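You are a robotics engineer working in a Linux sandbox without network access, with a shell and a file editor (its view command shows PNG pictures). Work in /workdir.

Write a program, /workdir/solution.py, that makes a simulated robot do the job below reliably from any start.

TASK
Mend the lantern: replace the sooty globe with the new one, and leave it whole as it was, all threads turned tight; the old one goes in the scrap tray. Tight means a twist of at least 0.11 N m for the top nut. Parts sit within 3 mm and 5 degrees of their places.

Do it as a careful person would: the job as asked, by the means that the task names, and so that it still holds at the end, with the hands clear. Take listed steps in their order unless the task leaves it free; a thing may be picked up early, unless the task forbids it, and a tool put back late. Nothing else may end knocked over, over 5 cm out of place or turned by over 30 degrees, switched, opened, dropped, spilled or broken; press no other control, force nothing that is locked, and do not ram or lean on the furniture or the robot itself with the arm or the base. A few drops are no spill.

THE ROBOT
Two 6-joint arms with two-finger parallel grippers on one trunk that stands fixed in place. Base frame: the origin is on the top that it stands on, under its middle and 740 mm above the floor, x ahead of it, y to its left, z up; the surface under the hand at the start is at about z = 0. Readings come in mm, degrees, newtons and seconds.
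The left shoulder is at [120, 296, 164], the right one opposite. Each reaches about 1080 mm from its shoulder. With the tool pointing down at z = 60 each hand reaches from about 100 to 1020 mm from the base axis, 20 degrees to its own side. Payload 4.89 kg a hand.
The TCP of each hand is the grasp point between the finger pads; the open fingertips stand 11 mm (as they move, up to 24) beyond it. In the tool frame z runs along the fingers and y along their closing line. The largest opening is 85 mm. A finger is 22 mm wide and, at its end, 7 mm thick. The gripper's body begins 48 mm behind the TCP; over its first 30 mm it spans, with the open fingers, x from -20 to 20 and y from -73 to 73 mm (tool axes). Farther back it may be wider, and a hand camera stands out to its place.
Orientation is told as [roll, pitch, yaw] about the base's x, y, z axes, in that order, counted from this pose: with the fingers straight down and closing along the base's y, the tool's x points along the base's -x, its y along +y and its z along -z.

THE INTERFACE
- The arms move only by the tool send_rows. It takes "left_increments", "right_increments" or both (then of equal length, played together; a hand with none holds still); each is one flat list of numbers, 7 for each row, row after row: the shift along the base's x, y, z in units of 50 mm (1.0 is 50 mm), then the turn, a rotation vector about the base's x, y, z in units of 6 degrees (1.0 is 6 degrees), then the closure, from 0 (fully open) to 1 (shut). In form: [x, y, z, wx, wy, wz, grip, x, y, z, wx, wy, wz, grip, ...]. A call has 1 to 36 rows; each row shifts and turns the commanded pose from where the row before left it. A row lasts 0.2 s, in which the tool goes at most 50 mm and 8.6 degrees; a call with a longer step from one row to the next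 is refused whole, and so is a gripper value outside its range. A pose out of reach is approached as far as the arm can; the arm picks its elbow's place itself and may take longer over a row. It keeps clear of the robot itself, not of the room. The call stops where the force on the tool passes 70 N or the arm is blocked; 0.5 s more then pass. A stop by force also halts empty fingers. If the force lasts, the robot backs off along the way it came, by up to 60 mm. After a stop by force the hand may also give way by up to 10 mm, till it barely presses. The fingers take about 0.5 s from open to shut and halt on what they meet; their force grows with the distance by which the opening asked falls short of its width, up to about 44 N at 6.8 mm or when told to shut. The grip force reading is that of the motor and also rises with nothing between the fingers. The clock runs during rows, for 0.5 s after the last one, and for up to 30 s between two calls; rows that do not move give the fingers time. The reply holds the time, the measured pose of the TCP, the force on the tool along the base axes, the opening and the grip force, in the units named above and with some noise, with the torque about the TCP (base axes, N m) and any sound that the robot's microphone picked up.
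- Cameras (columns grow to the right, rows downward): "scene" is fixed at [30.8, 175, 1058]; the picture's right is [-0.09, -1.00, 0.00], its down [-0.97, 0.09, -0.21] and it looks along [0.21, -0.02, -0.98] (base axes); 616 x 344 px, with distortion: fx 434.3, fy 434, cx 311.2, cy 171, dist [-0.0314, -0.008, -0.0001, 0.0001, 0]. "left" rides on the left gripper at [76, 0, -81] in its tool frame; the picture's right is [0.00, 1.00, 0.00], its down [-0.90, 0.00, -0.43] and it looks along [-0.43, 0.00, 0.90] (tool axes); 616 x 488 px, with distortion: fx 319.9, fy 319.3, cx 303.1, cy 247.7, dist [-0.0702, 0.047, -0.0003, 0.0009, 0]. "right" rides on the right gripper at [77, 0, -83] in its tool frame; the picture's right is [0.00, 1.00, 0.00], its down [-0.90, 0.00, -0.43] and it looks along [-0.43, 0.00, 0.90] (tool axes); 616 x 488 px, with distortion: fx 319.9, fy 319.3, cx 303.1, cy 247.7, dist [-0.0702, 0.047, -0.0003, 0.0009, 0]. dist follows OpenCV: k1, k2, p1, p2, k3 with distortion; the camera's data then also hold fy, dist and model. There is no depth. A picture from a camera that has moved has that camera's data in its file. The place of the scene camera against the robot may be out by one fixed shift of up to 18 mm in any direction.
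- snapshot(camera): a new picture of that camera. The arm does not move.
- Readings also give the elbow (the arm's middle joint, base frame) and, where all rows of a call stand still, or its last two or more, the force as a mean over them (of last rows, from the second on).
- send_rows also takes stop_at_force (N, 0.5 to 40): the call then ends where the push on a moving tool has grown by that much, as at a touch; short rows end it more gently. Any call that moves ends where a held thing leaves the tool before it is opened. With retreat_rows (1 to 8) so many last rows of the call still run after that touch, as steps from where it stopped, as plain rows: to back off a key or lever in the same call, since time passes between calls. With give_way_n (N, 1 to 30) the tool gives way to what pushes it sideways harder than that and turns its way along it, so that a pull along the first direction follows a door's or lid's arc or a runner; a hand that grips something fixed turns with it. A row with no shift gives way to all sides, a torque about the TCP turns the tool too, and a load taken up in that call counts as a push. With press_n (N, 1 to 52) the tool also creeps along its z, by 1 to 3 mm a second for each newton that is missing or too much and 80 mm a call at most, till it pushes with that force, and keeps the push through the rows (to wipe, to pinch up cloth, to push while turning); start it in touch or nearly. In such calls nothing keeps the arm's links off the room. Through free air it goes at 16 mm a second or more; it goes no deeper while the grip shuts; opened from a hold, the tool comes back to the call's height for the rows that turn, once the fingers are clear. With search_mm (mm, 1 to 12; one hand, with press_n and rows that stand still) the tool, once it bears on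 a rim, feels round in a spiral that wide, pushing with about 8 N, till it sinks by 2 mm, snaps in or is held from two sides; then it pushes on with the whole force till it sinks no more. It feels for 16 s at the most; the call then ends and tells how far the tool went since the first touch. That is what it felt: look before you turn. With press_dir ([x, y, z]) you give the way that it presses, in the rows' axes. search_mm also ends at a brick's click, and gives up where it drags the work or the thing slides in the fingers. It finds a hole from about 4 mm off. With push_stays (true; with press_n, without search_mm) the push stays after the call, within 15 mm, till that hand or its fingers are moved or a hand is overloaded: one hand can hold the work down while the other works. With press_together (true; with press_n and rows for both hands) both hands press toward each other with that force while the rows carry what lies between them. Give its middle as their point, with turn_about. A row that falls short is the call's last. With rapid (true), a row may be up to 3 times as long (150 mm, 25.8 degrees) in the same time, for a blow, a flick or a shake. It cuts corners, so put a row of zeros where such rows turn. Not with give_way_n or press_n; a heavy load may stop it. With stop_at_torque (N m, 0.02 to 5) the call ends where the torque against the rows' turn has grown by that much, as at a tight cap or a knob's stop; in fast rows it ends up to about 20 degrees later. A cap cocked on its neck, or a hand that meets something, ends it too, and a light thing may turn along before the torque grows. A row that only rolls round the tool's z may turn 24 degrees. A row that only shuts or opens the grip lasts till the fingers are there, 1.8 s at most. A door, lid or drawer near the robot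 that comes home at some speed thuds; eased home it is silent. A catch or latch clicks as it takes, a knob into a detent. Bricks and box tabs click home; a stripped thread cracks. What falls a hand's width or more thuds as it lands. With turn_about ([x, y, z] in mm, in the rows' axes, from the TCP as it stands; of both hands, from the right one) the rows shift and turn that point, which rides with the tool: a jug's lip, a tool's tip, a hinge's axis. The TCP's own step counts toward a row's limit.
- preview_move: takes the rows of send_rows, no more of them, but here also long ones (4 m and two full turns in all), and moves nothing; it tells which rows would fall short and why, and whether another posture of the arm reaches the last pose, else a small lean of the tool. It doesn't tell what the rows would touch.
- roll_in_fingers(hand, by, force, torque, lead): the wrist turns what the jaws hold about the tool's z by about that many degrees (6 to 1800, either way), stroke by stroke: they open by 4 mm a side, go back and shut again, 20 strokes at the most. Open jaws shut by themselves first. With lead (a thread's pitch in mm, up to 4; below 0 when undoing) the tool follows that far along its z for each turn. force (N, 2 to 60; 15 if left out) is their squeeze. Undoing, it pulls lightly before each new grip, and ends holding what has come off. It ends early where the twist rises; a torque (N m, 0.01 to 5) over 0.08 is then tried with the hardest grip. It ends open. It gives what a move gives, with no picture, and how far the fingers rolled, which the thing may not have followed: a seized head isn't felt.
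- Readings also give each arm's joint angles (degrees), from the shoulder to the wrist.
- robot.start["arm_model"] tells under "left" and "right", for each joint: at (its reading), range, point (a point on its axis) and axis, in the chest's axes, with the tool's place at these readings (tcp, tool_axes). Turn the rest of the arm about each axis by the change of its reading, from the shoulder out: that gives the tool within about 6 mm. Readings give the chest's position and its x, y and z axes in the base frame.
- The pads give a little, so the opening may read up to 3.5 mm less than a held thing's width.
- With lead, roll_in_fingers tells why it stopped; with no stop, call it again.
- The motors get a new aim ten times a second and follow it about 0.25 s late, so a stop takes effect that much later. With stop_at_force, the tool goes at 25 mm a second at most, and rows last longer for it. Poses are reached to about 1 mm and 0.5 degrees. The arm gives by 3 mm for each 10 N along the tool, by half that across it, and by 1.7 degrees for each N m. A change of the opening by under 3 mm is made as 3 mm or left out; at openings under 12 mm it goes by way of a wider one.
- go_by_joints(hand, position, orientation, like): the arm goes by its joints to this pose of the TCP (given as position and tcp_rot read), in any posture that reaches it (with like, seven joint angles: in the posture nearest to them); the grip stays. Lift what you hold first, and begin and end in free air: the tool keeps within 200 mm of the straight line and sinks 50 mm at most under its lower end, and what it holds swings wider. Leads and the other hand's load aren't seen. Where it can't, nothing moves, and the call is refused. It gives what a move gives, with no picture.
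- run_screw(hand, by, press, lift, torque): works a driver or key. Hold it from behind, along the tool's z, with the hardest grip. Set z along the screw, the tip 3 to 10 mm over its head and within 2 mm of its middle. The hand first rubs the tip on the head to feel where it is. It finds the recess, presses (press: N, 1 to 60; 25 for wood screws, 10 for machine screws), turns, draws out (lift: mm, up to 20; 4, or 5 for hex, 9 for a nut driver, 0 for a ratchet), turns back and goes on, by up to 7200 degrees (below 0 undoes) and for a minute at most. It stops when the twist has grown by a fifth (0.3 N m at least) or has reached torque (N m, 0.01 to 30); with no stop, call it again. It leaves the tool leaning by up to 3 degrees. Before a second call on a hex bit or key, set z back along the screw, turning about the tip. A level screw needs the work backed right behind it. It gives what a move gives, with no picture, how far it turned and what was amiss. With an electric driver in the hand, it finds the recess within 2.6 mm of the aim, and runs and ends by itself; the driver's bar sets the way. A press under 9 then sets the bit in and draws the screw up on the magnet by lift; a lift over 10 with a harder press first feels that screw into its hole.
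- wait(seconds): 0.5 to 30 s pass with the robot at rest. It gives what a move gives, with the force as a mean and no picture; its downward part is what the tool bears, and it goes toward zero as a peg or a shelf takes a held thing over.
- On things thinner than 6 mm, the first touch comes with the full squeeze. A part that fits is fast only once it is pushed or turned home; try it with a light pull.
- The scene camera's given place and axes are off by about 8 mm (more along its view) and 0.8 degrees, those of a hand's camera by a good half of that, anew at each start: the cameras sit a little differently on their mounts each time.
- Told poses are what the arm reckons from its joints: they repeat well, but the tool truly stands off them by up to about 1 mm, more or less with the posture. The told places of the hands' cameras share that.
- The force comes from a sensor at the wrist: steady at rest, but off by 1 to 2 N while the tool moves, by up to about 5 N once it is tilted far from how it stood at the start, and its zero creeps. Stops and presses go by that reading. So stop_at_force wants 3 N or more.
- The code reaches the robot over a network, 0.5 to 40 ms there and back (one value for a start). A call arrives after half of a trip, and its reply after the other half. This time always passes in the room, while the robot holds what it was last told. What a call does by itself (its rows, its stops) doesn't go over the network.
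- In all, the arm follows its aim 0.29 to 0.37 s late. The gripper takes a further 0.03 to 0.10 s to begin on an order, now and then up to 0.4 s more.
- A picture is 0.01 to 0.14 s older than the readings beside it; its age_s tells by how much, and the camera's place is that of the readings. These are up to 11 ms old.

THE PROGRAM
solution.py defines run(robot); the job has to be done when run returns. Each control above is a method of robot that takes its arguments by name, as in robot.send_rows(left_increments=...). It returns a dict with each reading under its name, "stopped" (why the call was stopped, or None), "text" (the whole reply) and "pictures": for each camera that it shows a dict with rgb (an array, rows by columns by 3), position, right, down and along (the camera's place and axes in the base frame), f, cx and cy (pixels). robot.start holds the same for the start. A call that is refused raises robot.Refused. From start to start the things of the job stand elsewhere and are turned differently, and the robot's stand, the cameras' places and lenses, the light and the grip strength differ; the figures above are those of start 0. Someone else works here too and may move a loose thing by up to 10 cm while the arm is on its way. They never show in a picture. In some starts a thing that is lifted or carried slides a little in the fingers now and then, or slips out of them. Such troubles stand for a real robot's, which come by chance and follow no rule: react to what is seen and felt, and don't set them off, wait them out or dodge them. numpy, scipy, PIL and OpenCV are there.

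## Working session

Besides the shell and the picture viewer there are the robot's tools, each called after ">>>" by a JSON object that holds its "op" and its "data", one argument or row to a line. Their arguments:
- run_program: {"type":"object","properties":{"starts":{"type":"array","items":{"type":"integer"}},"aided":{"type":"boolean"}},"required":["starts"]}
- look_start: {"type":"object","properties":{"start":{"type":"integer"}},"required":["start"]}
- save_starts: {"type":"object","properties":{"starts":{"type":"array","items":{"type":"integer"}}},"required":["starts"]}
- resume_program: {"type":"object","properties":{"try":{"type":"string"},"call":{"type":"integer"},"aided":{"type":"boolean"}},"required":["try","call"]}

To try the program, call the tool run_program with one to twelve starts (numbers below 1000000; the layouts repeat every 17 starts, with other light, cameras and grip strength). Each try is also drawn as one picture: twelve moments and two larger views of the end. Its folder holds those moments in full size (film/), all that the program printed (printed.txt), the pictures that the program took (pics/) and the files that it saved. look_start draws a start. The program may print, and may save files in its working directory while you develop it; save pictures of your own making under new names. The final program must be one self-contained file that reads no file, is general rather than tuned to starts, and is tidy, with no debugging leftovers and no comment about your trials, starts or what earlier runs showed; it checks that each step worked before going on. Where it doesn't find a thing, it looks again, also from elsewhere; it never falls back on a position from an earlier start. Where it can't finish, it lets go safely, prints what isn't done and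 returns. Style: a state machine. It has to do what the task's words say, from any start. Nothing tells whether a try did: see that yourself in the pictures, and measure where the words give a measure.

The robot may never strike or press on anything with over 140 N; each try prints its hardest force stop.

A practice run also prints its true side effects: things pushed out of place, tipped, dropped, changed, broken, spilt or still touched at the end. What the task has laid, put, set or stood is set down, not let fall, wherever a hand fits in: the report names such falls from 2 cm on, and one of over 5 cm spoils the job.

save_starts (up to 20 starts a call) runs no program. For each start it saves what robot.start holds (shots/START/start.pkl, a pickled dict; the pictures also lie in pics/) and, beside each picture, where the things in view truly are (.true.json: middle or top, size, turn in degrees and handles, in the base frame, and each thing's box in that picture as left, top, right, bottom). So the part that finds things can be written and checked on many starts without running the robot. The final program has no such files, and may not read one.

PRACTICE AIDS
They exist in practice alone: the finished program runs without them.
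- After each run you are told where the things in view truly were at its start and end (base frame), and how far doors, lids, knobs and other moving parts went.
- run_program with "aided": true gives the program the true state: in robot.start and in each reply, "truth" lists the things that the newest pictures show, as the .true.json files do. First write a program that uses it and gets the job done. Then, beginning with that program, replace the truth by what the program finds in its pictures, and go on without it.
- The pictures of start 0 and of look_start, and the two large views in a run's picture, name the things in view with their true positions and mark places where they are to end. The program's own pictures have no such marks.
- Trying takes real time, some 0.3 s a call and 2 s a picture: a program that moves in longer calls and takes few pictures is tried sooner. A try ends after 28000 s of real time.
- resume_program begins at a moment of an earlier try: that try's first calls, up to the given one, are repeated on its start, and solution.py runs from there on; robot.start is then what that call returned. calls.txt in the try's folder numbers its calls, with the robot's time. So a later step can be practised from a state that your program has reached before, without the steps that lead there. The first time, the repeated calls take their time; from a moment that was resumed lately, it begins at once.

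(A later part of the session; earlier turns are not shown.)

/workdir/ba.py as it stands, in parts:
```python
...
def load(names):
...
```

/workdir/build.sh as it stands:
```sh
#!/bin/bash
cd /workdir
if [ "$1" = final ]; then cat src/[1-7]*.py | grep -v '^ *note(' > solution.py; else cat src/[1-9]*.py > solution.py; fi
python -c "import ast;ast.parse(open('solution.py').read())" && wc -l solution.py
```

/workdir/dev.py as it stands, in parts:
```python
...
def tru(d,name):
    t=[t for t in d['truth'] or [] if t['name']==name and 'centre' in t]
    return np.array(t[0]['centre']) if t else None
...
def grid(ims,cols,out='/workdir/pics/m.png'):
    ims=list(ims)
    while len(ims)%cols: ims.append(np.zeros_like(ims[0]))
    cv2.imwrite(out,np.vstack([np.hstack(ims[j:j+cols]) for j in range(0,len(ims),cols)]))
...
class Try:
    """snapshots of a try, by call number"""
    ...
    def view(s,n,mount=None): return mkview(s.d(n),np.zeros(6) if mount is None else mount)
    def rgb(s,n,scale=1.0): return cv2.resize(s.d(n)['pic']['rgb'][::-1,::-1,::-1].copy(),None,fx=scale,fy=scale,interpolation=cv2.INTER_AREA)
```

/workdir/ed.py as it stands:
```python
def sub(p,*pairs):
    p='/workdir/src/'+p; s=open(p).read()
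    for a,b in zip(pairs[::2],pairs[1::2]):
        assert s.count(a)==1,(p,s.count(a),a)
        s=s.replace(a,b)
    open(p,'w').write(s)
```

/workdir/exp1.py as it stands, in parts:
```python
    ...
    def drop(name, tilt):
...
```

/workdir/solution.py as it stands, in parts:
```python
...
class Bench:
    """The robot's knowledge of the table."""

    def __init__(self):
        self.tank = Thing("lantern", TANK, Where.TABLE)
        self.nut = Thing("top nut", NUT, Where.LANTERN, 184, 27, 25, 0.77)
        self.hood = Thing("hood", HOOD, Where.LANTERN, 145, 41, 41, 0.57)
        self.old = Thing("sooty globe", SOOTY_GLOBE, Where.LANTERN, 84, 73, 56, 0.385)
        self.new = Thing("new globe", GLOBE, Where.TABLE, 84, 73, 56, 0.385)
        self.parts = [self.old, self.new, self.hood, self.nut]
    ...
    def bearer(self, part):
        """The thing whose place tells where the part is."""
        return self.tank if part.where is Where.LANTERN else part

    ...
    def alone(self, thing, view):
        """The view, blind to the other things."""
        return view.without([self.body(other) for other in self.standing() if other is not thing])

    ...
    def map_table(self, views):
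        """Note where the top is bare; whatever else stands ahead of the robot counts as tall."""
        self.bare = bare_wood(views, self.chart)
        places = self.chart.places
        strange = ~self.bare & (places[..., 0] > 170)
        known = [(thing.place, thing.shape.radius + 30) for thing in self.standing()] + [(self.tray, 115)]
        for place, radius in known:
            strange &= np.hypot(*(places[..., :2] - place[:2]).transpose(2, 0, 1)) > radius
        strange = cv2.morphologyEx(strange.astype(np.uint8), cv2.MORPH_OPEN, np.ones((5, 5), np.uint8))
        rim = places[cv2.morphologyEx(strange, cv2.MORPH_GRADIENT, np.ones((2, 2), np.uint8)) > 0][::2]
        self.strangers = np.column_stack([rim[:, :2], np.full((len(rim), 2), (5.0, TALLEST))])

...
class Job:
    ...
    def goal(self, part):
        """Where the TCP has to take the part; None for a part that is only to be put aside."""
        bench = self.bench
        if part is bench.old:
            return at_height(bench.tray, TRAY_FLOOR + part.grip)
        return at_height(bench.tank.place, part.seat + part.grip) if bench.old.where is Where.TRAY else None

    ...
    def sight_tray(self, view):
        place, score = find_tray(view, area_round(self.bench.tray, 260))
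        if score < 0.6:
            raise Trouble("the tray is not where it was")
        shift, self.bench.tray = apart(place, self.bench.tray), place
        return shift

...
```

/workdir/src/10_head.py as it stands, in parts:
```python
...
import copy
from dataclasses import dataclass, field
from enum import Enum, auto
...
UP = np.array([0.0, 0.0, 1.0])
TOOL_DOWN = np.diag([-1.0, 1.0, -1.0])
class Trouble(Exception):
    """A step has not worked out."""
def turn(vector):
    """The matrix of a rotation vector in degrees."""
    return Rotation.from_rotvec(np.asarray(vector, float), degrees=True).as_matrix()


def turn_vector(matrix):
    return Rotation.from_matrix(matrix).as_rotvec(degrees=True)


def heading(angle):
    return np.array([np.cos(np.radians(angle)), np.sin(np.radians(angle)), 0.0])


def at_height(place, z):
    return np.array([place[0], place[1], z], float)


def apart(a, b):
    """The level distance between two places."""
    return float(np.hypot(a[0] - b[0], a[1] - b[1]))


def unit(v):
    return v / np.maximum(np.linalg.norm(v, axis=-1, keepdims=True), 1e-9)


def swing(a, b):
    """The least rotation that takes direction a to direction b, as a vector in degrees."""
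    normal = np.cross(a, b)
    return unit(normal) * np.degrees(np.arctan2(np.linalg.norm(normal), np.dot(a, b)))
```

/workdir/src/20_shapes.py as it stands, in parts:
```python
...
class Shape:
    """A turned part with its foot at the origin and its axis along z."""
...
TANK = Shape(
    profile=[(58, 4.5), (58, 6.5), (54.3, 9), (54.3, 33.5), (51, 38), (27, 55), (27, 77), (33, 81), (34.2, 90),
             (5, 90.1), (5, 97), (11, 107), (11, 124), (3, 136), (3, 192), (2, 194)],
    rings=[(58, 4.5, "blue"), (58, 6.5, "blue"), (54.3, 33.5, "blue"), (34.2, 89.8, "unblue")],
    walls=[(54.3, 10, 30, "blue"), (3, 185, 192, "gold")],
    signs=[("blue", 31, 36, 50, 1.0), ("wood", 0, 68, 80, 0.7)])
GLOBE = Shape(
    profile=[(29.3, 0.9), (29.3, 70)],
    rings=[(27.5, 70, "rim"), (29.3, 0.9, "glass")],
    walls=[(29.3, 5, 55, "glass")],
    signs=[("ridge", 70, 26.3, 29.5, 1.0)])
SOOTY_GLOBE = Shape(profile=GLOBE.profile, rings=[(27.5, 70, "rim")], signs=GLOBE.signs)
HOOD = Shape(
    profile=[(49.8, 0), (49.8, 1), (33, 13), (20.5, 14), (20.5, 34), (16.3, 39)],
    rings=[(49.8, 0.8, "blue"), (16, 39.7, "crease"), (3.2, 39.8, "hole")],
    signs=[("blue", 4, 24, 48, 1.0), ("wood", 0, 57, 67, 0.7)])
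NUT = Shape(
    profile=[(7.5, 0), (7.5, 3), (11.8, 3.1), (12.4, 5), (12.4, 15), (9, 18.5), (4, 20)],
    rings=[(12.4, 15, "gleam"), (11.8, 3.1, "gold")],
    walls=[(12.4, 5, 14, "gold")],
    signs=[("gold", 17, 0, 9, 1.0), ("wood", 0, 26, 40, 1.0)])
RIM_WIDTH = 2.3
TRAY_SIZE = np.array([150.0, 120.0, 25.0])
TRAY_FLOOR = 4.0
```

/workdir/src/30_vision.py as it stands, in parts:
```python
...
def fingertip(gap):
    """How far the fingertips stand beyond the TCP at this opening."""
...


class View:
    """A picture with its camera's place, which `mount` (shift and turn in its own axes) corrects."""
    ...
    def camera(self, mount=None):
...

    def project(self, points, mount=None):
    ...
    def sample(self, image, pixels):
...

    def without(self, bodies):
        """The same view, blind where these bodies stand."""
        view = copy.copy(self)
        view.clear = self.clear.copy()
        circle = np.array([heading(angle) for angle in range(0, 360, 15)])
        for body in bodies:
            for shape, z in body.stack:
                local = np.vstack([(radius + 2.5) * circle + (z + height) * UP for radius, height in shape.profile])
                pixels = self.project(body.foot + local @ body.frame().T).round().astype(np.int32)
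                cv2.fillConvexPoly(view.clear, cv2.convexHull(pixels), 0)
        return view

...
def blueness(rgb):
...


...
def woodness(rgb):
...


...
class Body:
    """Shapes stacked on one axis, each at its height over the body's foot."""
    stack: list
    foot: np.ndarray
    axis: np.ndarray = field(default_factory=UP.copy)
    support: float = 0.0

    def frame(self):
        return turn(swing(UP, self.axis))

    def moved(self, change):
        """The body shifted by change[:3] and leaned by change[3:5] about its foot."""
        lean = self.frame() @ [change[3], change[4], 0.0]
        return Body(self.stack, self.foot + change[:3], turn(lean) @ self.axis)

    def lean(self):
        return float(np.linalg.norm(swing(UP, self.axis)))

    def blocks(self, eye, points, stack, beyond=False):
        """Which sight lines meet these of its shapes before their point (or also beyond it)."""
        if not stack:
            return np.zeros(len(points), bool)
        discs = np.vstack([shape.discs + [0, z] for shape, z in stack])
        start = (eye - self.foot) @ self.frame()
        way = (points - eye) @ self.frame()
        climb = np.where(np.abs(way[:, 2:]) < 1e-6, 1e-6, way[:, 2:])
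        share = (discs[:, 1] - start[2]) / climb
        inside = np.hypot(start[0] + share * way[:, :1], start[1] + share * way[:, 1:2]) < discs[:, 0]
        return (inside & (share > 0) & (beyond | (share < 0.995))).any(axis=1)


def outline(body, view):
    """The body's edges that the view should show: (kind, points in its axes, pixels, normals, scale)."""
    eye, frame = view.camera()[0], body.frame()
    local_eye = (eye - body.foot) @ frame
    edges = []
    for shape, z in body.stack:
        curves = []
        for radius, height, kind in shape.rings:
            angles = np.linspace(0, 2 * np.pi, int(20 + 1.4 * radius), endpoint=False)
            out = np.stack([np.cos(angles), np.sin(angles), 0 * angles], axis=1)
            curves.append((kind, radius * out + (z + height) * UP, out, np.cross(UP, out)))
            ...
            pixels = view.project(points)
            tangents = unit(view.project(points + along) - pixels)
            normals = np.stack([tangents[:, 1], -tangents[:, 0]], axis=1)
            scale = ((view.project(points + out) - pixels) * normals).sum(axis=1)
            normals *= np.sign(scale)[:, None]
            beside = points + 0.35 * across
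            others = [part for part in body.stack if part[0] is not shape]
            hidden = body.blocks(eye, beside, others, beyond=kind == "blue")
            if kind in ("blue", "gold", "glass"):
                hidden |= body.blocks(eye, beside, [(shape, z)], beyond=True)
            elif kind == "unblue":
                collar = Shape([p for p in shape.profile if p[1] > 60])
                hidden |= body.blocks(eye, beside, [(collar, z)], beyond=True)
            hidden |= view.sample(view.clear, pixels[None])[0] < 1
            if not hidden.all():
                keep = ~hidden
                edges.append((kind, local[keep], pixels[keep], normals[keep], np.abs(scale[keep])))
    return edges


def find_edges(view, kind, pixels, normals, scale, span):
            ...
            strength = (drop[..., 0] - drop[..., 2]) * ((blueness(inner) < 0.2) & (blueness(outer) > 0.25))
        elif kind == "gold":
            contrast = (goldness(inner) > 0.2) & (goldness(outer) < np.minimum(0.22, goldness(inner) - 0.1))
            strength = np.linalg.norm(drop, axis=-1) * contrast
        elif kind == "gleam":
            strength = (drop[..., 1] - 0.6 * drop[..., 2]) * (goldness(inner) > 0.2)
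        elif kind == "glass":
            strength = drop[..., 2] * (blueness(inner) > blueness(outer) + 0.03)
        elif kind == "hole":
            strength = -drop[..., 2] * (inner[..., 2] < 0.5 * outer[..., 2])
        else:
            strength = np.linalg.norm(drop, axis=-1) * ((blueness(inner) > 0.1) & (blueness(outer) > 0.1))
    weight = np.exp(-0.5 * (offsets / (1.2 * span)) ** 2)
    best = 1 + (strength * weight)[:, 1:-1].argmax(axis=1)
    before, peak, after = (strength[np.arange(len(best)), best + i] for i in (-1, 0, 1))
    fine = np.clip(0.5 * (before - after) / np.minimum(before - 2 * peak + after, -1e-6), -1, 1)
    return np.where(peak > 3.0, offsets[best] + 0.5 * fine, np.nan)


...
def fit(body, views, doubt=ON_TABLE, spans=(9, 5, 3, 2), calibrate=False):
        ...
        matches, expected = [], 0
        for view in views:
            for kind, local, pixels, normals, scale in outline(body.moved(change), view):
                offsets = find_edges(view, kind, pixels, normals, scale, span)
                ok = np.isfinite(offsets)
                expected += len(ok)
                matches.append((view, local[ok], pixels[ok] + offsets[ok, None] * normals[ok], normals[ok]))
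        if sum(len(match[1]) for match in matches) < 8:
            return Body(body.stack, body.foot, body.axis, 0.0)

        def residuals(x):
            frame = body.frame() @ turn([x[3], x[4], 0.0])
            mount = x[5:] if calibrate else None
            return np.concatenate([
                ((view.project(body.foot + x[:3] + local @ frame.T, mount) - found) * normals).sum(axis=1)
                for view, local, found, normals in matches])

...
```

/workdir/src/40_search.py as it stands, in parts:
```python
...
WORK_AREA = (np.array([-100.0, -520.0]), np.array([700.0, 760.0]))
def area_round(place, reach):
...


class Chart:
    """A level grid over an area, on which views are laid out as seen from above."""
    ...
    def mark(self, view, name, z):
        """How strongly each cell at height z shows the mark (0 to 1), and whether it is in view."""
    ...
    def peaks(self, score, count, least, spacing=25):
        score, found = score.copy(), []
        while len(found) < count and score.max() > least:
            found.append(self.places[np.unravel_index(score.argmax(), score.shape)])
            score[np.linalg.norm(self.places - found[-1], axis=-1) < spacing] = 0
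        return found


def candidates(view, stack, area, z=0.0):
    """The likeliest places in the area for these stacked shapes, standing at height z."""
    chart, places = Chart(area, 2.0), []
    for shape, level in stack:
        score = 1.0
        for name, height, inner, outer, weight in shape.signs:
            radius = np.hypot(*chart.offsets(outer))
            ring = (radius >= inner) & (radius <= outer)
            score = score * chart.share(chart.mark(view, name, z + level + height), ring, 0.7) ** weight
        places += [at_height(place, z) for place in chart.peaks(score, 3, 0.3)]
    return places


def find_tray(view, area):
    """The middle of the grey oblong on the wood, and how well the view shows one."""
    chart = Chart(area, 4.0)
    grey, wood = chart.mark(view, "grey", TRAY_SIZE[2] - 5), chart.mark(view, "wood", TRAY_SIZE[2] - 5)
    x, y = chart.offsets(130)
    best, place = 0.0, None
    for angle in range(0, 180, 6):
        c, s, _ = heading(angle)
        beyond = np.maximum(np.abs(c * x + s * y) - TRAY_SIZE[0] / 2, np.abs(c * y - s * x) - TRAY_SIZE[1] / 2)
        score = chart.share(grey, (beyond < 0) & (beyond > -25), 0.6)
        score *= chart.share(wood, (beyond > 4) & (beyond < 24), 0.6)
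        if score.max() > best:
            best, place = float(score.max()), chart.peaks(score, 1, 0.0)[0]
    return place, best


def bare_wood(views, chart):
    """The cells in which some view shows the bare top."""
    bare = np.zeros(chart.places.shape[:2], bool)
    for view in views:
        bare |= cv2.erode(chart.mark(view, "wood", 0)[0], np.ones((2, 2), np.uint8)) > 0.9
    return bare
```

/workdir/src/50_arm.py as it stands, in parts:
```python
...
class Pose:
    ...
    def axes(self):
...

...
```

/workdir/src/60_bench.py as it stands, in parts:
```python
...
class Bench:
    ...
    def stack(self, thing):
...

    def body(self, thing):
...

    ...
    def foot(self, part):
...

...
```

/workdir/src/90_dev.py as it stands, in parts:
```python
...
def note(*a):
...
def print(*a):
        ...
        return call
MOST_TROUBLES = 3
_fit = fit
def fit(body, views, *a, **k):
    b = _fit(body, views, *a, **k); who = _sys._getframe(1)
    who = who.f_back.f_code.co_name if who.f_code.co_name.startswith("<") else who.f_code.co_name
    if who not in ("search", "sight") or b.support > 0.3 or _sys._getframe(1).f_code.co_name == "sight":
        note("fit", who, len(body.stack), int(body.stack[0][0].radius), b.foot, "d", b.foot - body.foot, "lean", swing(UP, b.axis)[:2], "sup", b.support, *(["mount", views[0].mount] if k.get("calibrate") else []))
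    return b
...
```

```bash
cd /workdir && for s in 2 8 11; do echo "== $s"; python lg.py 016_start$s 0 400 220 | grep -B9 Traceback; done
```

```text
== 2
79 176.4 unscrew l x27 {press_n: 4,sat: 0.1} [298.1,-56.8,216.9] [0.1,0.0,100.9] F[0.4,0.4,2.9] T0.02 g24.3/18.3
80 179.8 unscrew/holds_fast/feel l x14 {saf: 3.0} [297.7,-56.3,221.7] [0.1,0.0,100.9] F[-0.1,0.0,-0.6] T0.02 g24.3/18.7
81 180.8 unscrew/lift/feel l x2 {saf: 4.5} [297.8,-56.4,225.3] [0.1,0.0,100.9] F[-0.1,0.2,-0.8] T0.01 g24.3/18.8
82 unscrew..past_load SNAP tank[298,-56,97]y-123t0 hood[298,-57,165]y-119t0 nut[298,-57,208]y26t0 soo[297,-57,119]y-119t0
 * look_past_load 1 12 [298.34 -56.56 201.12] d [-0.17 -0.02 2.82] lean [-0.01 -0.02] sup 0.35
83 unscrew../rise/go l x4 [297.7,-56.4,319.3] [0.1,0.0,100.9] F[-0.3,-0.3,-0.6] T0.03 g24.3/19.2
85 187.9 drop/tr l x25 [128.6,-140.3,299.0] [-0.3,-0.2,-69.2] F[0.2,-0.2,0.0] T0.02 g24.3/18.7
86 189.2 drop/go l x8 [128.3,-140.2,201.4] [-0.1,25.3,-69.2] F[-0.2,0.1,-0.3] T0.06 g24.3/18.3
87 190.0 drop/go l x5 [128.3,-140.2,201.5] [-0.1,25.2,-69.2] F[0.2,0.0,-0.8] T0.08 g24.3/18.2
 * Traceback (most recent call last):
== 8
 * look_past_load 1 29 [219.1 108.57 199.33] d [ 0.5 0.49 -0.57] lean [-0.28 -0.22] sup 0.98
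140 take../rise/go l x4 [218.4,108.3,369.7] [-0.3,0.0,-40.3] F[0.0,0.0,-1.1] T0.0 g57.5/23.2
141 drop/work_yaw/stance/can_reach PREVIEW left hand would fall short: row 4 (row 4: the arm would meet the other arm; short by 250.0 mm and 0.0 degrees; no clear posture reaches the last pose from here; it does with the
142 drop/work_yaw/stance/can_reach PREVIEW left hand would fall short: row 4 (row 4: the arm would meet the other arm; short by 162.0 mm and 0.0 degrees; no clear posture reaches the last pose from here; it does with the
143 drop/work_yaw/stance/can_reach PREVIEW left hand would fall short: row 3,4 (row 3: the arm would meet the other arm; short by 17.0 mm and 1.0 degrees; no clear posture reaches the last pose from here)
144 drop/work_yaw/stance/can_reach PREVIEW left hand would fall short: row 4 (row 4: the arm would meet the other arm; short by 186.0 mm and 0.0 degrees; no clear posture reaches the last pose from here)
145 drop/work_yaw/stance/can_reach PREVIEW left hand would fall short: row 3,4 (row 3: the arm would meet the other arm; short by 48.0 mm and 8.0 degrees; no clear posture reaches the last pose from here)
146 drop/work_yaw/stance/can_reach PREVIEW left hand would fall short: row 4 (row 4: the arm would meet the other arm; short by 224.0 mm and 0.0 degrees; no clear posture reaches the last pose from here)
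147 drop/work_yaw/stance/can_reach PREVIEW left hand would fall short: row 4 (row 4: the arm would meet the other arm; short by 193.0 mm and 0.0 degrees; no clear posture reaches the last pose from here)
 * Traceback (most recent call last):
== 11
69 146.8 unscrew/regrip/grip l x2 [272.1,0.5,216.3] [0.2,-0.1,103.1] F[-0.6,-0.1,0.4] T-0.01 g60.0/0.1
70 150.7 unscrew/regrip/go l x16 [272.0,0.7,217.2] [-0.2,0.1,163.6] F[-0.1,-0.2,0.0] T-0.02 g60.0/0.1
71 unscrew../clasp/grip l x2 [271.6,1.2,217.5] [-0.2,0.2,163.6] F[1.7,1.9,0.3] T0.0 g24.5/18.7
72 158.2 unscrew l x27 {press_n: 4,sat: 0.1} [271.7,1.0,217.5] [-0.1,-0.1,103.7] F[0.5,3.5,3.2] T-0.02 g24.5/19.6
73 161.7 unscrew/holds_fast/feel l x14 {saf: 3.0} [271.2,0.8,221.7] [0.0,-0.1,103.7] F[-0.2,-0.2,-0.8] T-0.01 g24.5/19.2
74 163.0 unscrew/lift/feel l x3 {saf: 4.5} [271.4,0.6,226.6] [0.0,-0.1,103.7] F[-0.4,-0.1,-0.2] T0.0 g24.5/19.0
75 unscrew..past_load SNAP tank[272,2,97]y-152t0 hood[272,2,165]y-148t0 nut[271,1,209]y88t0
 * look_past_load 1 12 [272.44 1.67 200.46] d [-0.12 -0.03 0.86] lean [ 0.01 -0.02] sup 0.30
76 unscrew../rise/go l x4 [271.1,0.9,323.0] [-0.2,0.3,103.7] F[0.1,0.0,0.1] T-0.02 g18.5/0.0 STOP 4 held thing
 * Traceback (most recent call last):
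```

```bash
cd /workdir && cat > t9.py <<'E'
from dev import *
ims=[]
for s in (0,5):
    im=cv2.imread(sorted(glob.glob(f'runs/016_start{s}/film/*'))[-1]); ims.append(im); print(im.shape)
grid(ims,2)
E
python t9.py; python lg.py 016_start0 100 150 150 | grep "drop\|SNAP" | tail -22;  python lg.py 016_start5 180 200 200 | tail -18 | head -8
```

```text
(400, 640, 3)
(400, 640, 3)
104 take..past_load SNAP 
106 take..close_in SNAP 
109 take..close_in SNAP 
115 take..past_load SNAP hood[204,118,219]y-93t0 soo[204,118,119]y-93t0
118 223.6 drop/tr l x9 [115.8,-32.1,337.8] [0.2,-0.1,-66.3] F[-0.2,0.4,-0.7] T-0.01 g41.3/23.1
119 225.5 drop l x6 [184.9,-198.2,337.1] [0.1,-0.1,-66.3] F[-0.3,-0.1,-0.1] T-0.01 g85.1/0.1 heard: thud
121 233.1 drop/tr l x7 [150.6,-115.0,400.3] [0.1,-0.3,-66.2] F[-0.6,-0.4,0.3] T0.01 g85.1/0.0
122 drop..122 drop SNAP 
124 234.8 drop/overlook/tr l x5 [138.6,-82.1,320.8] [0.0,0.0,-65.8] F[-0.5,-0.2,0.5] T0.01 g85.1/0.1
125 drop..past_load SNAP 
127 238.3 drop/overlook/tr l x14 [169.6,-18.4,320.5] [0.2,-0.1,14.1] F[-0.2,-0.3,0.6] T0.0 g85.1/0.0
128 drop..past_load SNAP 
130 240.8 drop/tr l x9 [115.8,-32.1,110.5] [-0.1,-0.2,14.1] F[-0.3,0.0,0.5] T0.02 g85.1/0.1
131 drop..131 drop SNAP 
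139 take..past_load SNAP 
141 take..close_in SNAP 
144 take..close_in SNAP 
 job.part = b.old; job.arm = job.arm_for(b.old); job.take(); drop("sooty",tilts[1])
187 take..past_load SNAP new[165,103,48]y-106t0
 * look_past_load 1 29 [166.81 102.53 12.6 ] d [ 1.5 0.79 -0.7 ] lean [-0.34 -0.23] sup 0.99
188 take../rise/go l x9 [166.4,102.6,369.4] [0.1,-0.1,-49.3] F[-0.1,0.1,-0.3] T-0.01 g58.1/24.1
190 321.9 drop/tr l x12 [323.6,-33.0,369.5] [0.1,-0.1,-41.3] F[-0.4,0.2,0.3] T-0.01 g52.4/0.1 STOP 9 held thing
 * Traceback (most recent call last):
 File "solution.py",line 1401,in run
 job.part = b.new; job.arm = job.arm_for(b.new); job.take(); drop("new",tilts[2])
 ~~~~^^^^^^^^^^^^^^^^^
```

View /workdir/pics/m.png

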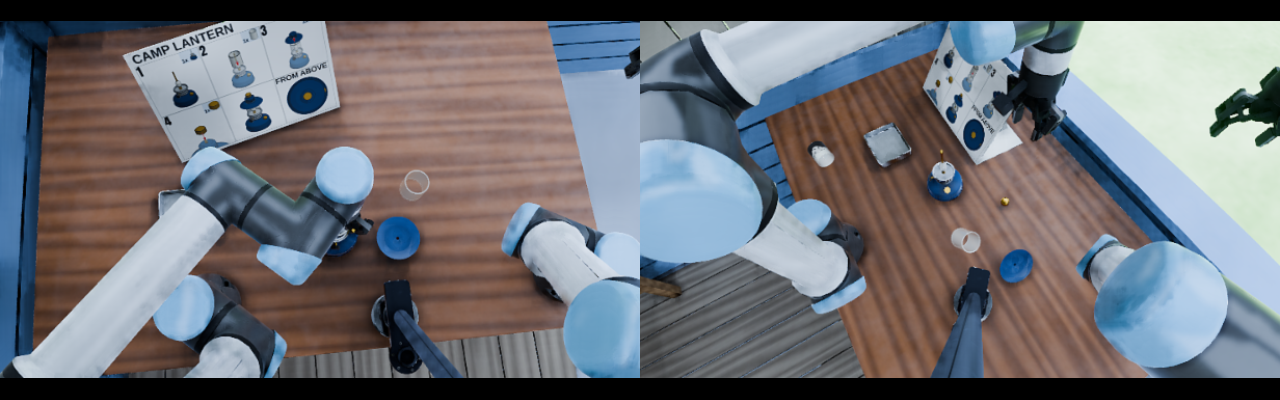

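```bash
cd /workdir && grep -n "^12[258] \|^131 \|^139 " runs/016_start0/log.txt | cut -c1-330; cat > t9.py <<'E'
from dev import *
t=Try('016_start0')
grid([t.rgb(n,0.6) for n in (122,125,131)],3)
E
python t9.py
```

```text
141:122 drop/look SNAP left 
144:125 drop/overlook/look_past_load/look SNAP left 
146:128 drop/overlook/look_past_load/look SNAP left 
148:131 drop/look SNAP left 
153:139 take/close_in/watch/overlook/look_past_load/look SNAP left 
```

View /workdir/pics/m.png

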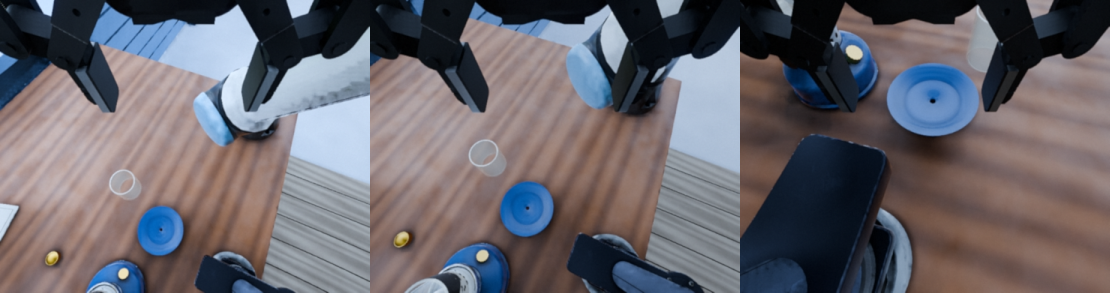

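```bash
cd /workdir && python lg.py 016_start3 140 160 210 | tail -22 | head -14; cat > t9.py <<'E'
from dev import *
t=Try('016_start5')
ims=[]
for name in ('lantern hood','sooty globe'):
  k=0
  for n in t.snaps:
    d=t.d(n); c=tru(d,name)
    if c is None or c[2]>40 or 'drop' not in t.who[n]: continue
    v=t.view(n); p=v.project(c[None])[0]; dist=np.linalg.norm(v.camera()[0]-c); s=dist/160
    if k<4:
        print(name,n,d['pos'],round(dist)); k+=1
        M=np.array([[-s,0,150+s*p[0]],[0,-s,150+s*p[1]]])
        ims.append(cv2.warpAffine(d['pic']['rgb'][:,:,::-1].copy(),M,(300,300),flags=cv2.INTER_CUBIC))
grid(ims,4)
E
python t9.py
```

```text
147 take..past_load SNAP soo[161,128,235]y-91t0
 * look_past_load 1 29 [160.83 128.82 200.08] d [ 0.28 0.31 -0.42] lean [-0.17 -0.27] sup 0.98
148 take../rise/go l x4 [160.3,128.8,369.1] [-0.1,0.3,-45.1] F[-1.0,0.4,-1.1] T-0.02 g56.1/17.4
149 drop/work_yaw/stance/can_reach PREVIEW left hand would fall short: row 3 (row 3: the arm would meet the other arm; short by 38.0 mm and 0.0 degrees; no clear posture reaches the last pose from here; it does
151 267.9 drop/tr l x15 [150.0,-220.2,369.3] [-0.1,0.1,-117.0] F[-0.4,1.5,-0.1] T0.0 g56.1/16.8
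152 269.4 drop l x6 [100.7,-146.2,369.8] [0.0,0.0,-117.0] F[-0.1,0.3,0.1] T0.0 g85.3/0.1 heard: thud
154 275.8 drop/tr l x4 [100.8,-146.3,369.6] [-0.1,0.1,-117.0] F[0.0,0.1,0.2] T0.0 g85.3/0.0
155 276.7 drop/tr l x2 [100.8,-146.3,369.7] [-0.1,0.1,-117.0] F[0.0,0.0,0.0] T0.0 g85.3/0.1
 * Traceback (most recent call last):
 File "solution.py",line 1400,in run
 job.part = b.old; job.arm = job.arm_for(b.old); job.take(); drop("sooty",tilts[1])
 ~~~~^^^^^^^^^^^^^^^^^^^
 File "solution.py",line 1383,in drop
 arm.travel(Pose(spot + 400 * UP,yaw)); arm.look()
lantern hood 118 [154.8, -110.3, 400.5] 460
lantern hood 121 [151.4, -137.6, 320.3] 378
lantern hood 124 [129.6, -87.4, 110.3] 184
lantern hood 128 [184.1, -75.1, 320.2] 378
sooty globe 157 [325.3, 574.9, 400.9] 468
sooty globe 160 [376.5, 648.3, 320.9] 375
sooty globe 163 [345.5, 602.5, 111.0] 182
sooty globe 167 [306.0, 641.9, 320.6] 375
```

View /workdir/pics/m.png

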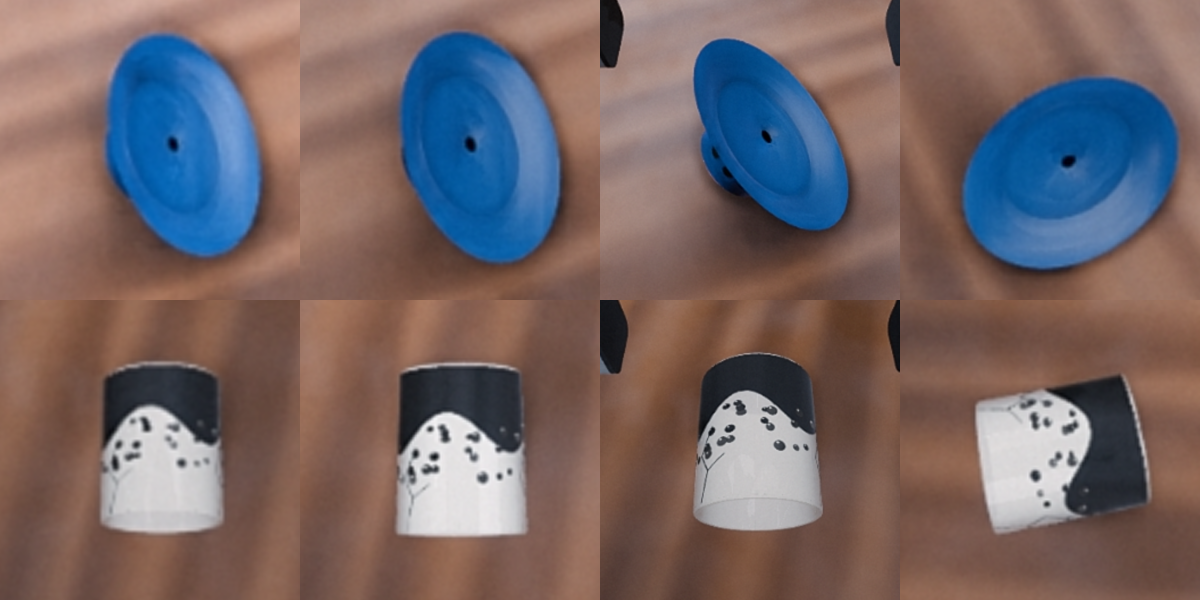

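```bash
cd /workdir && cp -r src src_015 && python - <<'E'
from ed import sub
sub('10_head.py','from dataclasses import dataclass, field','from dataclasses import dataclass, field, replace',
'def swing(a, b):','''def length(v):
    return float(np.linalg.norm(v))


def swing(a, b):''',
'np.arctan2(np.linalg.norm(normal), np.dot(a, b))','np.arctan2(length(normal), np.dot(a, b))')
sub('20_shapes.py','''RIM_WIDTH = 2.3
''','''
# The same parts as they show when they have fallen over.
FALLEN_GLOBE = Shape(
    profile=GLOBE.profile,
    rings=[(29.3, 0.9, "glass"), (29.3, 70, "glass")],
    walls=[(29.3, 4, 35, "glass"), (29.3, 39, 67, "glass")],
    signs=[("pale", 30, 0, 24, 1.0), ("wood", 0, 62, 74, 0.5)])
FALLEN_SOOTY_GLOBE = Shape(
    profile=GLOBE.profile,
    rings=[(29.3, 0.9, "grey"), (29.3, 70, "grey")],
    walls=[(29.3, 4, 35, "grey"), (29.3, 39, 67, "grey")],
    signs=FALLEN_GLOBE.signs)
FALLEN_HOOD = Shape(
    profile=HOOD.profile,
    rings=[(49.8, 0.8, "blue"), (20.5, 34, "blue"), (16.3, 39, "blue")],
    signs=[("blue", 25, 0, 28, 1.0), ("wood", 0, 66, 78, 0.5)])
FALLEN_NUT = Shape(
    profile=NUT.profile,
    rings=[(7.5, 0, "gold"), (11.8, 3.1, "gold"), (12.4, 15, "gold"), (9, 17.7, "gold"), (4, 19.6, "gold"),
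           (3, -0.1, "hole")],
    walls=NUT.walls,
    signs=[("gold", 12, 0, 8, 1.0), ("wood", 0, 26, 40, 0.5)])

RIM_WIDTH = 2.3
''','(9, 18.5), (4, 20)],','(9, 17.7), (4, 19.6), (0, 20)],')
sub('30_vision.py',
'body.foot + local @ body.frame().T','body.foot + local @ body.axes.T',
'''    axis: np.ndarray = field(default_factory=UP.copy)
    support: float = 0.0

    def frame(self):
        return turn(swing(UP, self.axis))

    def moved(self, change):
        """The body shifted by change[:3] and leaned by change[3:5] about its foot."""
        lean = self.frame() @ [change[3], change[4], 0.0]
        return Body(self.stack, self.foot + change[:3], turn(lean) @ self.axis)

    def lean(self):
        return float(np.linalg.norm(swing(UP, self.axis)))

    def blocks(self, eye, points, stack, beyond=False):
        """Which sight lines meet these of its shapes before their point (or also beyond it)."""
        if not stack:
            return np.zeros(len(points), bool)
        discs = np.vstack([shape.discs + [0, z] for shape, z in stack])
        start = (eye - self.foot) @ self.frame()
        way = (points - eye) @ self.frame()
        climb = np.where(np.abs(way[:, 2:]) < 1e-6, 1e-6, way[:, 2:])
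        share = (discs[:, 1] - start[2]) / climb
        inside = np.hypot(start[0] + share * way[:, :1], start[1] + share * way[:, 1:2]) < discs[:, 0]
        return (inside & (share > 0) & (beyond | (share < 0.995))).any(axis=1)
''','''    axes: np.ndarray = field(default_factory=lambda: np.eye(3))
    support: float = 0.0

    def moved(self, change):
        """The body shifted by change[:3] and leaned by change[3:5] about its foot."""
        return Body(self.stack, self.foot + change[:3], self.axes @ turn([change[3], change[4], 0.0]))

    def tilt(self):
        return float(np.degrees(np.arccos(np.clip(self.axes[2, 2], -1, 1))))

    def middle(self):
        return self.foot + self.stack[0][0].height / 2 * self.axes[:, 2]

    def slices(self):
        """Upright columns (x, y, radius, top, bottom) that cover it slice by slice."""
        radii, heights = np.vstack([shape.discs + [0, z] for shape, z in self.stack]).T
        x, y, z = (self.foot + heights[:, None] * self.axes[:, 2]).T
        rise = radii * length(self.axes[:2, 2])
        return np.column_stack([x, y, radii, z + rise, z - rise])

    def top(self):
        return float(self.slices()[:, 3].max())

    def bottom(self):
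        return float(self.slices()[:, 4].min())

    def spot(self):
        """The place under its middle, level with its lowest point."""
        return at_height(self.middle(), self.bottom())

    def blocks(self, eye, points, stack, beyond=False):
        """Which sight lines meet these of its shapes before their point (or also beyond it)."""
        start, way = (eye - self.foot) @ self.axes, (points - eye) @ self.axes
        climb = np.where(np.abs(way[:, 2:]) < 1e-6, 1e-6, way[:, 2:])
        nearest = -way[:, :2] @ start[:2, None] / (1e-9 + (way[:, :2] ** 2).sum(axis=1, keepdims=True))
        blocked = np.zeros(len(points), bool)
        for shape, z in stack:
            radii, heights = (shape.discs + [0, z]).T
            share = np.hstack([(heights - start[2]) / climb, nearest])
            limit = np.hstack([np.tile(radii, (len(points), 1)),
                               np.interp(start[2] + nearest * climb, heights, radii, 0, 0)])
            inside = np.hypot(start[0] + share * way[:, :1], start[1] + share * way[:, 1:2]) < limit
            blocked |= (inside & (share > 0) & (beyond | (share < 0.995))).any(axis=1)
        return blocked
''',
'eye, frame = view.camera()[0], body.frame()','eye, frame = view.camera()[0], body.axes',
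'''            if kind in ("blue", "gold", "glass"):
                hidden |= body.blocks(eye, beside, [(shape, z)], beyond=True)
            elif kind == "unblue":
                collar = Shape([p for p in shape.profile if p[1] > 60])
                hidden |= body.blocks(eye, beside, [(collar, z)], beyond=True)
''','''            if kind == "unblue":
                hidden |= body.blocks(eye, beside, [(COLLAR, z)], beyond=True)
            else:
                hidden |= body.blocks(eye, beside, [(shape, z)], beyond=kind in SILHOUETTES)
''',
'''        elif kind == "hole":
            strength = -drop[..., 2] * (inner[..., 2] < 0.5 * outer[..., 2])
''','''        elif kind == "grey":
            strength = np.linalg.norm(drop, axis=-1) * (np.abs(blueness(inner)) < 0.2)
        elif kind == "hole":
            strength = -drop[..., 1:].max(axis=-1) * (inner[..., 1:].max(axis=-1) < 0.5 * outer[..., 1:].max(axis=-1))
''',
'frame = body.frame() @ turn([x[3], x[4], 0.0])','frame = body.axes @ turn([x[3], x[4], 0.0])',
'return Body(body.stack, body.foot, body.axis, 0.0)','return replace(body, support=0.0)',
'''def outline(body, view):''','''SILHOUETTES = ("blue", "gold", "glass", "grey")   # kinds of edge that have the room behind them


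def outline(body, view):''')
sub('20_shapes.py','GLOBE = Shape(\n    profile=[(29.3','COLLAR = Shape(profile=[point for point in TANK.profile if point[1] > 60])\nGLOBE = Shape(\n    profile=[(29.3')
sub('30_vision.py','''            strength = -drop[..., 1:].max(axis=-1) * (inner[..., 1:].max(axis=-1) < 0.5 * outer[..., 1:].max(axis=-1))
''','''            strength = np.linalg.norm(drop, axis=-1) * (inner.max(axis=-1) < 0.5 * outer.max(axis=-1))
''')
E
cat > t10.py <<'E'
from dev import *
# colour of new globe over wood
t=Try('016_start5')
for n in list(t.snaps)[:4]+[m for m in t.snaps if m>170][:4]:
    d=t.d(n); c=tru(d,'new globe')
    if c is None or c[2]>40: continue
    v=t.view(n); ch=Chart(area_round(c,70),2.0); px=v.project(ch.places+30*UP); rgb=v.sample(v.rgb,px); ok=v.sample(v.clear,px)>0
    r=np.hypot(*(ch.places[...,:2]-c[:2]).transpose(2,0,1)); b=blueness(rgb)
    if (ok&(r<20)).any(): print(n,d['pos'],np.percentile(b[ok&(r<20)],[10,50,90]),np.percentile(b[ok&(r>55)],[10,50,90,98]), woodness(rgb)[ok&(r<20)].mean())
E
python t10.py
```

```text
4 [329.8, -300.2, 399.7] [-0.1  -0.07 -0.06] [-0.34 -0.28 -0.13 -0.07] 0.05901639344262295
8 [330.3, 140.3, 399.9] [-0.26 -0.25 -0.12] [-0.31 -0.27 -0.24 -0.23] 0.9049180327868852
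11 [399.9, 380.3, 400.0] [-0.08 -0.06 -0.05] [-0.23 -0.21 -0.17 -0.06] 0.0
15 [400.2, -60.0, 399.8] [-0.29 -0.1  -0.08] [-0.36 -0.29 -0.26 -0.08] 0.39672131147540984
176 [194.7, 56.4, 320.4] [-0.25 -0.24 -0.22] [-0.3  -0.26 -0.23 -0.22] 1.0
178 [165.5, 102.0, 101.1] [-0.2  -0.12 -0.08] [-0.28 -0.24 -0.13 -0.07] 0.46885245901639344
181 [165.3, 101.5, 73.6] [-0.18 -0.1  -0.08] [-0.28 -0.24 -0.09 -0.08] 0.17704918032786884
```

```bash
cd /workdir && python - <<'E'
from ed import sub
sub('20_shapes.py','("pale", 30','("grey", 30')
sub('40_search.py',
'''        score, found = score.copy(), []
        while len(found) < count and score.max() > least:
            found.append(self.places[np.unravel_index(score.argmax(), score.shape)])
            score[np.linalg.norm(self.places - found[-1], axis=-1) < spacing] = 0
        return found
''','''        """The best cells as (place, score), each some way from the others."""
        score, found = score.copy(), []
        while len(found) < count and score.max() > least:
            place = self.places[np.unravel_index(score.argmax(), score.shape)]
            found.append((place, float(score.max())))
            score[self.distances(place) < spacing] = 0
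        return found

    def distances(self, place):
        return np.linalg.norm(self.places[..., :2] - place[:2], axis=-1)
''',
'''    """The likeliest places in the area for these stacked shapes, standing at height z."""
    chart, places = Chart(area, 2.0), []''','''    """The likeliest (place, score) in the area for these stacked shapes, standing at height z."""
    chart, found = Chart(area, 2.0), []''',
'''            score = score * chart.share(chart.mark(view, name, z + level + height), ring, 0.7) ** weight
        places += [at_height(place, z) for place in chart.peaks(score, 3, 0.3)]
    return places
''','''            share = chart.share(chart.mark(view, name, z + level + height), ring, 0.7)
            score = score * (0.15 + 0.85 * share) ** weight
        found += [(at_height(place, z), value) for place, value in chart.peaks(score, 3, 0.35)]
    return found
''',
'''    """The middle of the grey oblong on the wood, and how well the view shows one."""''',
'''    """The grey oblong on the wood: its middle, how well the view shows it, and how it is turned."""''',
'''    best, place = 0.0, None
    for angle in range(0, 180, 6):''','''    best = (None, 0.0, 0)
    for angle in range(0, 180, 6):''',
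'''        if score.max() > best:
            best, place = float(score.max()), chart.peaks(score, 1, 0.0)[0]
    return place, best
''','''        if score.max() > best[1]:
            best = (*chart.peaks(score, 1, 0.0)[0], angle)
    return best
''',
'''def bare_wood(views, chart):''','''def gather(sightings):
    """The places on which (place, weight) sightings agree, with their summed weights, heaviest first."""
    found = []
    while sightings:
        groups = [[s for s in sightings if apart(s[0], centre[0]) < 25] for centre in sightings]
        places, weights = zip(*max(groups, key=lambda group: sum(weight for _, weight in group)))
        found.append((np.average(places, axis=0, weights=weights), sum(weights)))
        sightings = [s for s in sightings if not any(s[0] is place for place in places)]
    return found


def bare_wood(views, chart):''')
E
cat > src/50_arm.py <<'E'
# ---------------------------------------------------------------------------------------------
# The arms

ROW_SHIFT, ROW_TURN, MOST_ROWS = 50.0, 6.0, 36
OPEN = 85.0
SQUEEZE, FIRM = 5.5, 9.0   # by how much the opening asked falls short of a part's width
TOUCH = 3.5
CRUISE = 320.0             # height of the TCP at which the empty hand passes over everything
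PALM = [(0, 0, -72, 24), (0, 0, -115, 40), (0, 0, -160, 42), (0, 0, -200, 45), (0, 0, -242, 55),
        (80, 0, -90, 32), (50, 0, -125, 25)]   # balls (x, y, z, radius) round the hand and its camera


@dataclass
class Pose:
    """A pose of the TCP: its yaw runs on past half a turn, and its lean is a level rotation vector."""
    position: np.ndarray
    yaw: float
    lean: np.ndarray = field(default_factory=lambda: np.zeros(3))

    @classmethod
    def of(cls, position, axes, near):
        """The pose with these tool axes whose yaw is nearest to the given one."""
        lean = swing(-UP, axes[:, 2])
        yaw = turn_vector(turn(-lean) @ axes @ TOOL_DOWN)[2]
        return cls(position, near + (yaw - near + 180) % 360 - 180, lean)

    def axes(self):
        return turn(self.lean) @ turn(self.yaw * UP) @ TOOL_DOWN

    def at(self, z):
        return Pose(at_height(self.position, z), self.yaw, self.lean)

    def moved(self, shift=0.0, yaw=0.0):
        return Pose(self.position + shift, self.yaw + yaw, self.lean)

    def backed(self, distance):
        return self.moved(-distance * self.axes()[:, 2])

    def toward(self, other, share):
        return Pose(*(a + share * (b - a) for a, b in
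                      ((self.position, other.position), (self.yaw, other.yaw), (self.lean, other.lean))))

    def angle_to(self, other):
        return abs(other.yaw - self.yaw) + length(other.lean - self.lean)

    def distance_to(self, other):
        return length(other.position - self.position)

    def near(self, other, miss):
        return self.distance_to(other) <= miss and self.angle_to(other) <= miss


@dataclass(eq=False)
class Hold:
    """A way to grip a turned part."""
    radius: float          # where on the part the pads touch
    height: float
    way: float             # the angle from its axis to the side that the hand comes from
    back: float            # how far the TCP stays behind the pads' touch
    width: float           # the opening with the part in it
    pinch: bool = False    # the fingers close in a plane through its axis instead of across it

    def opening(self):
        return OPEN if self.way == 0 else min(self.width + 32, OPEN)

    def frames(self, body):
        """Each position and axes of the tool that hold the body in this way."""
        axis = body.axes[:, 2]
        upward, outward, _ = heading(self.way)
        for spin in range(0, 360, 15):
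            out, across = body.axes @ heading(spin), body.axes @ heading(spin + 90)
            z = -upward * axis - outward * out
            closing = np.cross(z, across) if self.pinch else across
            for y in (closing, -closing)[:2 if self.way % 180 else 1]:
                yield (body.foot + self.radius * out + self.height * axis - self.back * z,
                       np.column_stack([np.cross(y, z), y, z]))


class Arm:
    """One arm: `aim` is the pose last asked of it, `pose` the one it reports."""

    def __init__(self, robot, side, headroom):
        self.robot, self.side, self.headroom = robot, side, headroom
        self.base = at_height(robot.start["arm_model"][side]["point"][0], 0)
        self.outward = np.sign(self.base[1])
        self.home = Pose(np.array([370.0, 440.0 * self.outward, 400.0]), 0.0)
        self.mount, self.calibrated = np.zeros(6), False
        self.asked_gap = OPEN
        self.hold = None
        self.load = None   # what it carries, as a Body in tool axes
        self.aim = self.home
        self._read(robot.start)
        self.aim = self.pose

    def _read(self, reply):
        def reading(name):
            return np.array(reply[f"{self.side}_{name}"], float)

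        rotation = Rotation.from_euler("xyz", reading("tcp_rot"), degrees=True).as_matrix()
        self.pose = Pose.of(reading("position"), rotation @ TOOL_DOWN, self.aim.yaw)
        self.force, self.twist = reading("force"), float(reading("ft_torque")[2])
        self.gap, self.squeeze = float(reading("finger_gap")), float(reading("finger_force"))

    def look(self):
        picture = self.robot.snapshot(camera=self.side)["pictures"][self.side]
        return View(picture, self.mount, (self.pose.position, self.pose.axes(), self.gap))

    # What it holds

    def has_hold(self):
        return self.squeeze > 5 and abs(self.gap - self.hold.width) < 4

    def carried(self, pose=None):
        """The load as a body in the base frame."""
        pose = pose or self.pose
        axes = pose.axes()
        return Body(self.load.stack, pose.position + axes @ self.load.foot, axes @ self.load.axes)

    def carry(self, body):
        axes = self.pose.axes()
        self.load = Body(body.stack, (body.foot - self.pose.position) @ axes, axes.T @ body.axes)

    def pose_for(self, spot, yaw, most_lean=90.0):
        """The pose that stands the load on the spot, as nearly upright as that much lean allows."""
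        level = Pose(spot, yaw)
        axis = self.carried(level).axes[:, 2]
        lean = swing(axis if axis[2] > -0.9 else level.axes()[:, 0], UP)
        pose = Pose(spot, yaw, unit(lean) * min(length(lean), most_lean))
        body = self.carried(pose)
        return pose.moved(spot - (body.foot if body.tilt() < 1 else body.spot()))

    # Its own shape

    def bearing(self, place):
        """The way that the arm points when its wrist hangs over this place."""
        x, y, _ = place - self.base
        sidestep = np.arcsin(min(134 / np.hypot(x, y), 1.0))
        return float(np.degrees(np.arctan2(y, x) + self.outward * sidestep))

    def roll(self, pose):
        """About how far the last joint is turned in this pose."""
        return pose.yaw - self.bearing(pose.position)

    def balls(self, pose, gap=OPEN):
        """Balls (x, y, z, radius) that cover the hand, the wrist and the end of the forearm."""
        tip, axes = fingertip(gap), pose.axes()
        finger = [(11, gap / 2 + 3, tip, 0), (-11, gap / 2 + 3, tip, 0), (0, gap / 2 + 2, tip - 10, 8),
                  (0, gap / 2 + 10, tip - 38, 18), (0, gap / 7 + 40, -60, 23)]
        hand = np.array([(x, side * y, z, radius) for x, y, z, radius in finger for side in (-1, 1)] + PALM)
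        hand[:, :3] = pose.position + hand[:, :3] @ axes.T
        centre = pose.position - 242 * axes[:, 2]
        ahead, beside = heading(self.bearing(centre)), heading(self.bearing(centre) + 90)
        joint = centre - 100 * unit(np.cross(axes[:, 2], beside))
        wrist = [(*joint + across * self.outward * beside + back * (0.5 * UP - 0.87 * ahead), radius)
                 for across, back, radius in ((0, 0, 55), (70, 0, 55), (140, 0, 60), (130, 90, 50), (130, 180, 50))]
        return np.vstack([hand, wrist])

    # Moving

    def _rows(self, path):
        rows = []
        for a, b in zip([self.aim] + path, path):
            rows += [*(b.position - a.position) / ROW_SHIFT, *turn_vector(b.axes() @ a.axes().T) / ROW_TURN,
                     np.clip(1 - self.asked_gap / OPEN, 0, 1)]
        return {f"{self.side}_increments": [float(number) for number in rows]}

    def _divide(self, poses, step, angle):
        path = []
        for a, b in zip([self.aim] + poses, poses):
            count = int(max(a.distance_to(b) / step, a.angle_to(b) / angle)) + 1
            path += [a.toward(b, (i + 1) / count) for i in range(count)]
        return path

    def _route(self, pose):
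        """Round the arm's base to the pose: high over everything, but with a load no higher than need be."""
        start, end = self.aim.at(0), pose.at(0)
        ways = np.array([start.position, end.position])[:, :2] - self.base[:2]
        reaches, angles = np.hypot(*ways.T), np.degrees(np.arctan2(ways[:, 1], ways[:, 0]))
        span = start.distance_to(end) + 1.5 * start.angle_to(end)
        shares = np.linspace(0, 1, int(span / 24 if self.load else abs(angles[1] - angles[0]) / 20) + 2)
        places = [self.base + np.interp(s, (0, 1), reaches) * heading(np.interp(s, (0, 1), angles)) for s in shares]
        track = [replace(start.toward(end, share), position=place) for share, place in zip(shares, places)]
        if self.load:
            needs = np.array([self.headroom(self.balls(p, self.gap), self.carried(p)) for p in track])
            needs = np.minimum(needs, CRUISE + self.load.foot[2])
            needs[[0, -1]] = np.maximum(needs[[0, -1]], [self.aim.position[2], pose.position[2]])
            heights = (needs - 3 * span * np.abs(shares[:, None] - shares)).max(axis=1)
        else:
            heights = np.interp(shares, (0, 1), np.maximum([self.aim.position[2], pose.position[2]], CRUISE))
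        return [p.at(z) for p, z in zip(track, heights)] + [pose]

    def can_reach(self, *poses):
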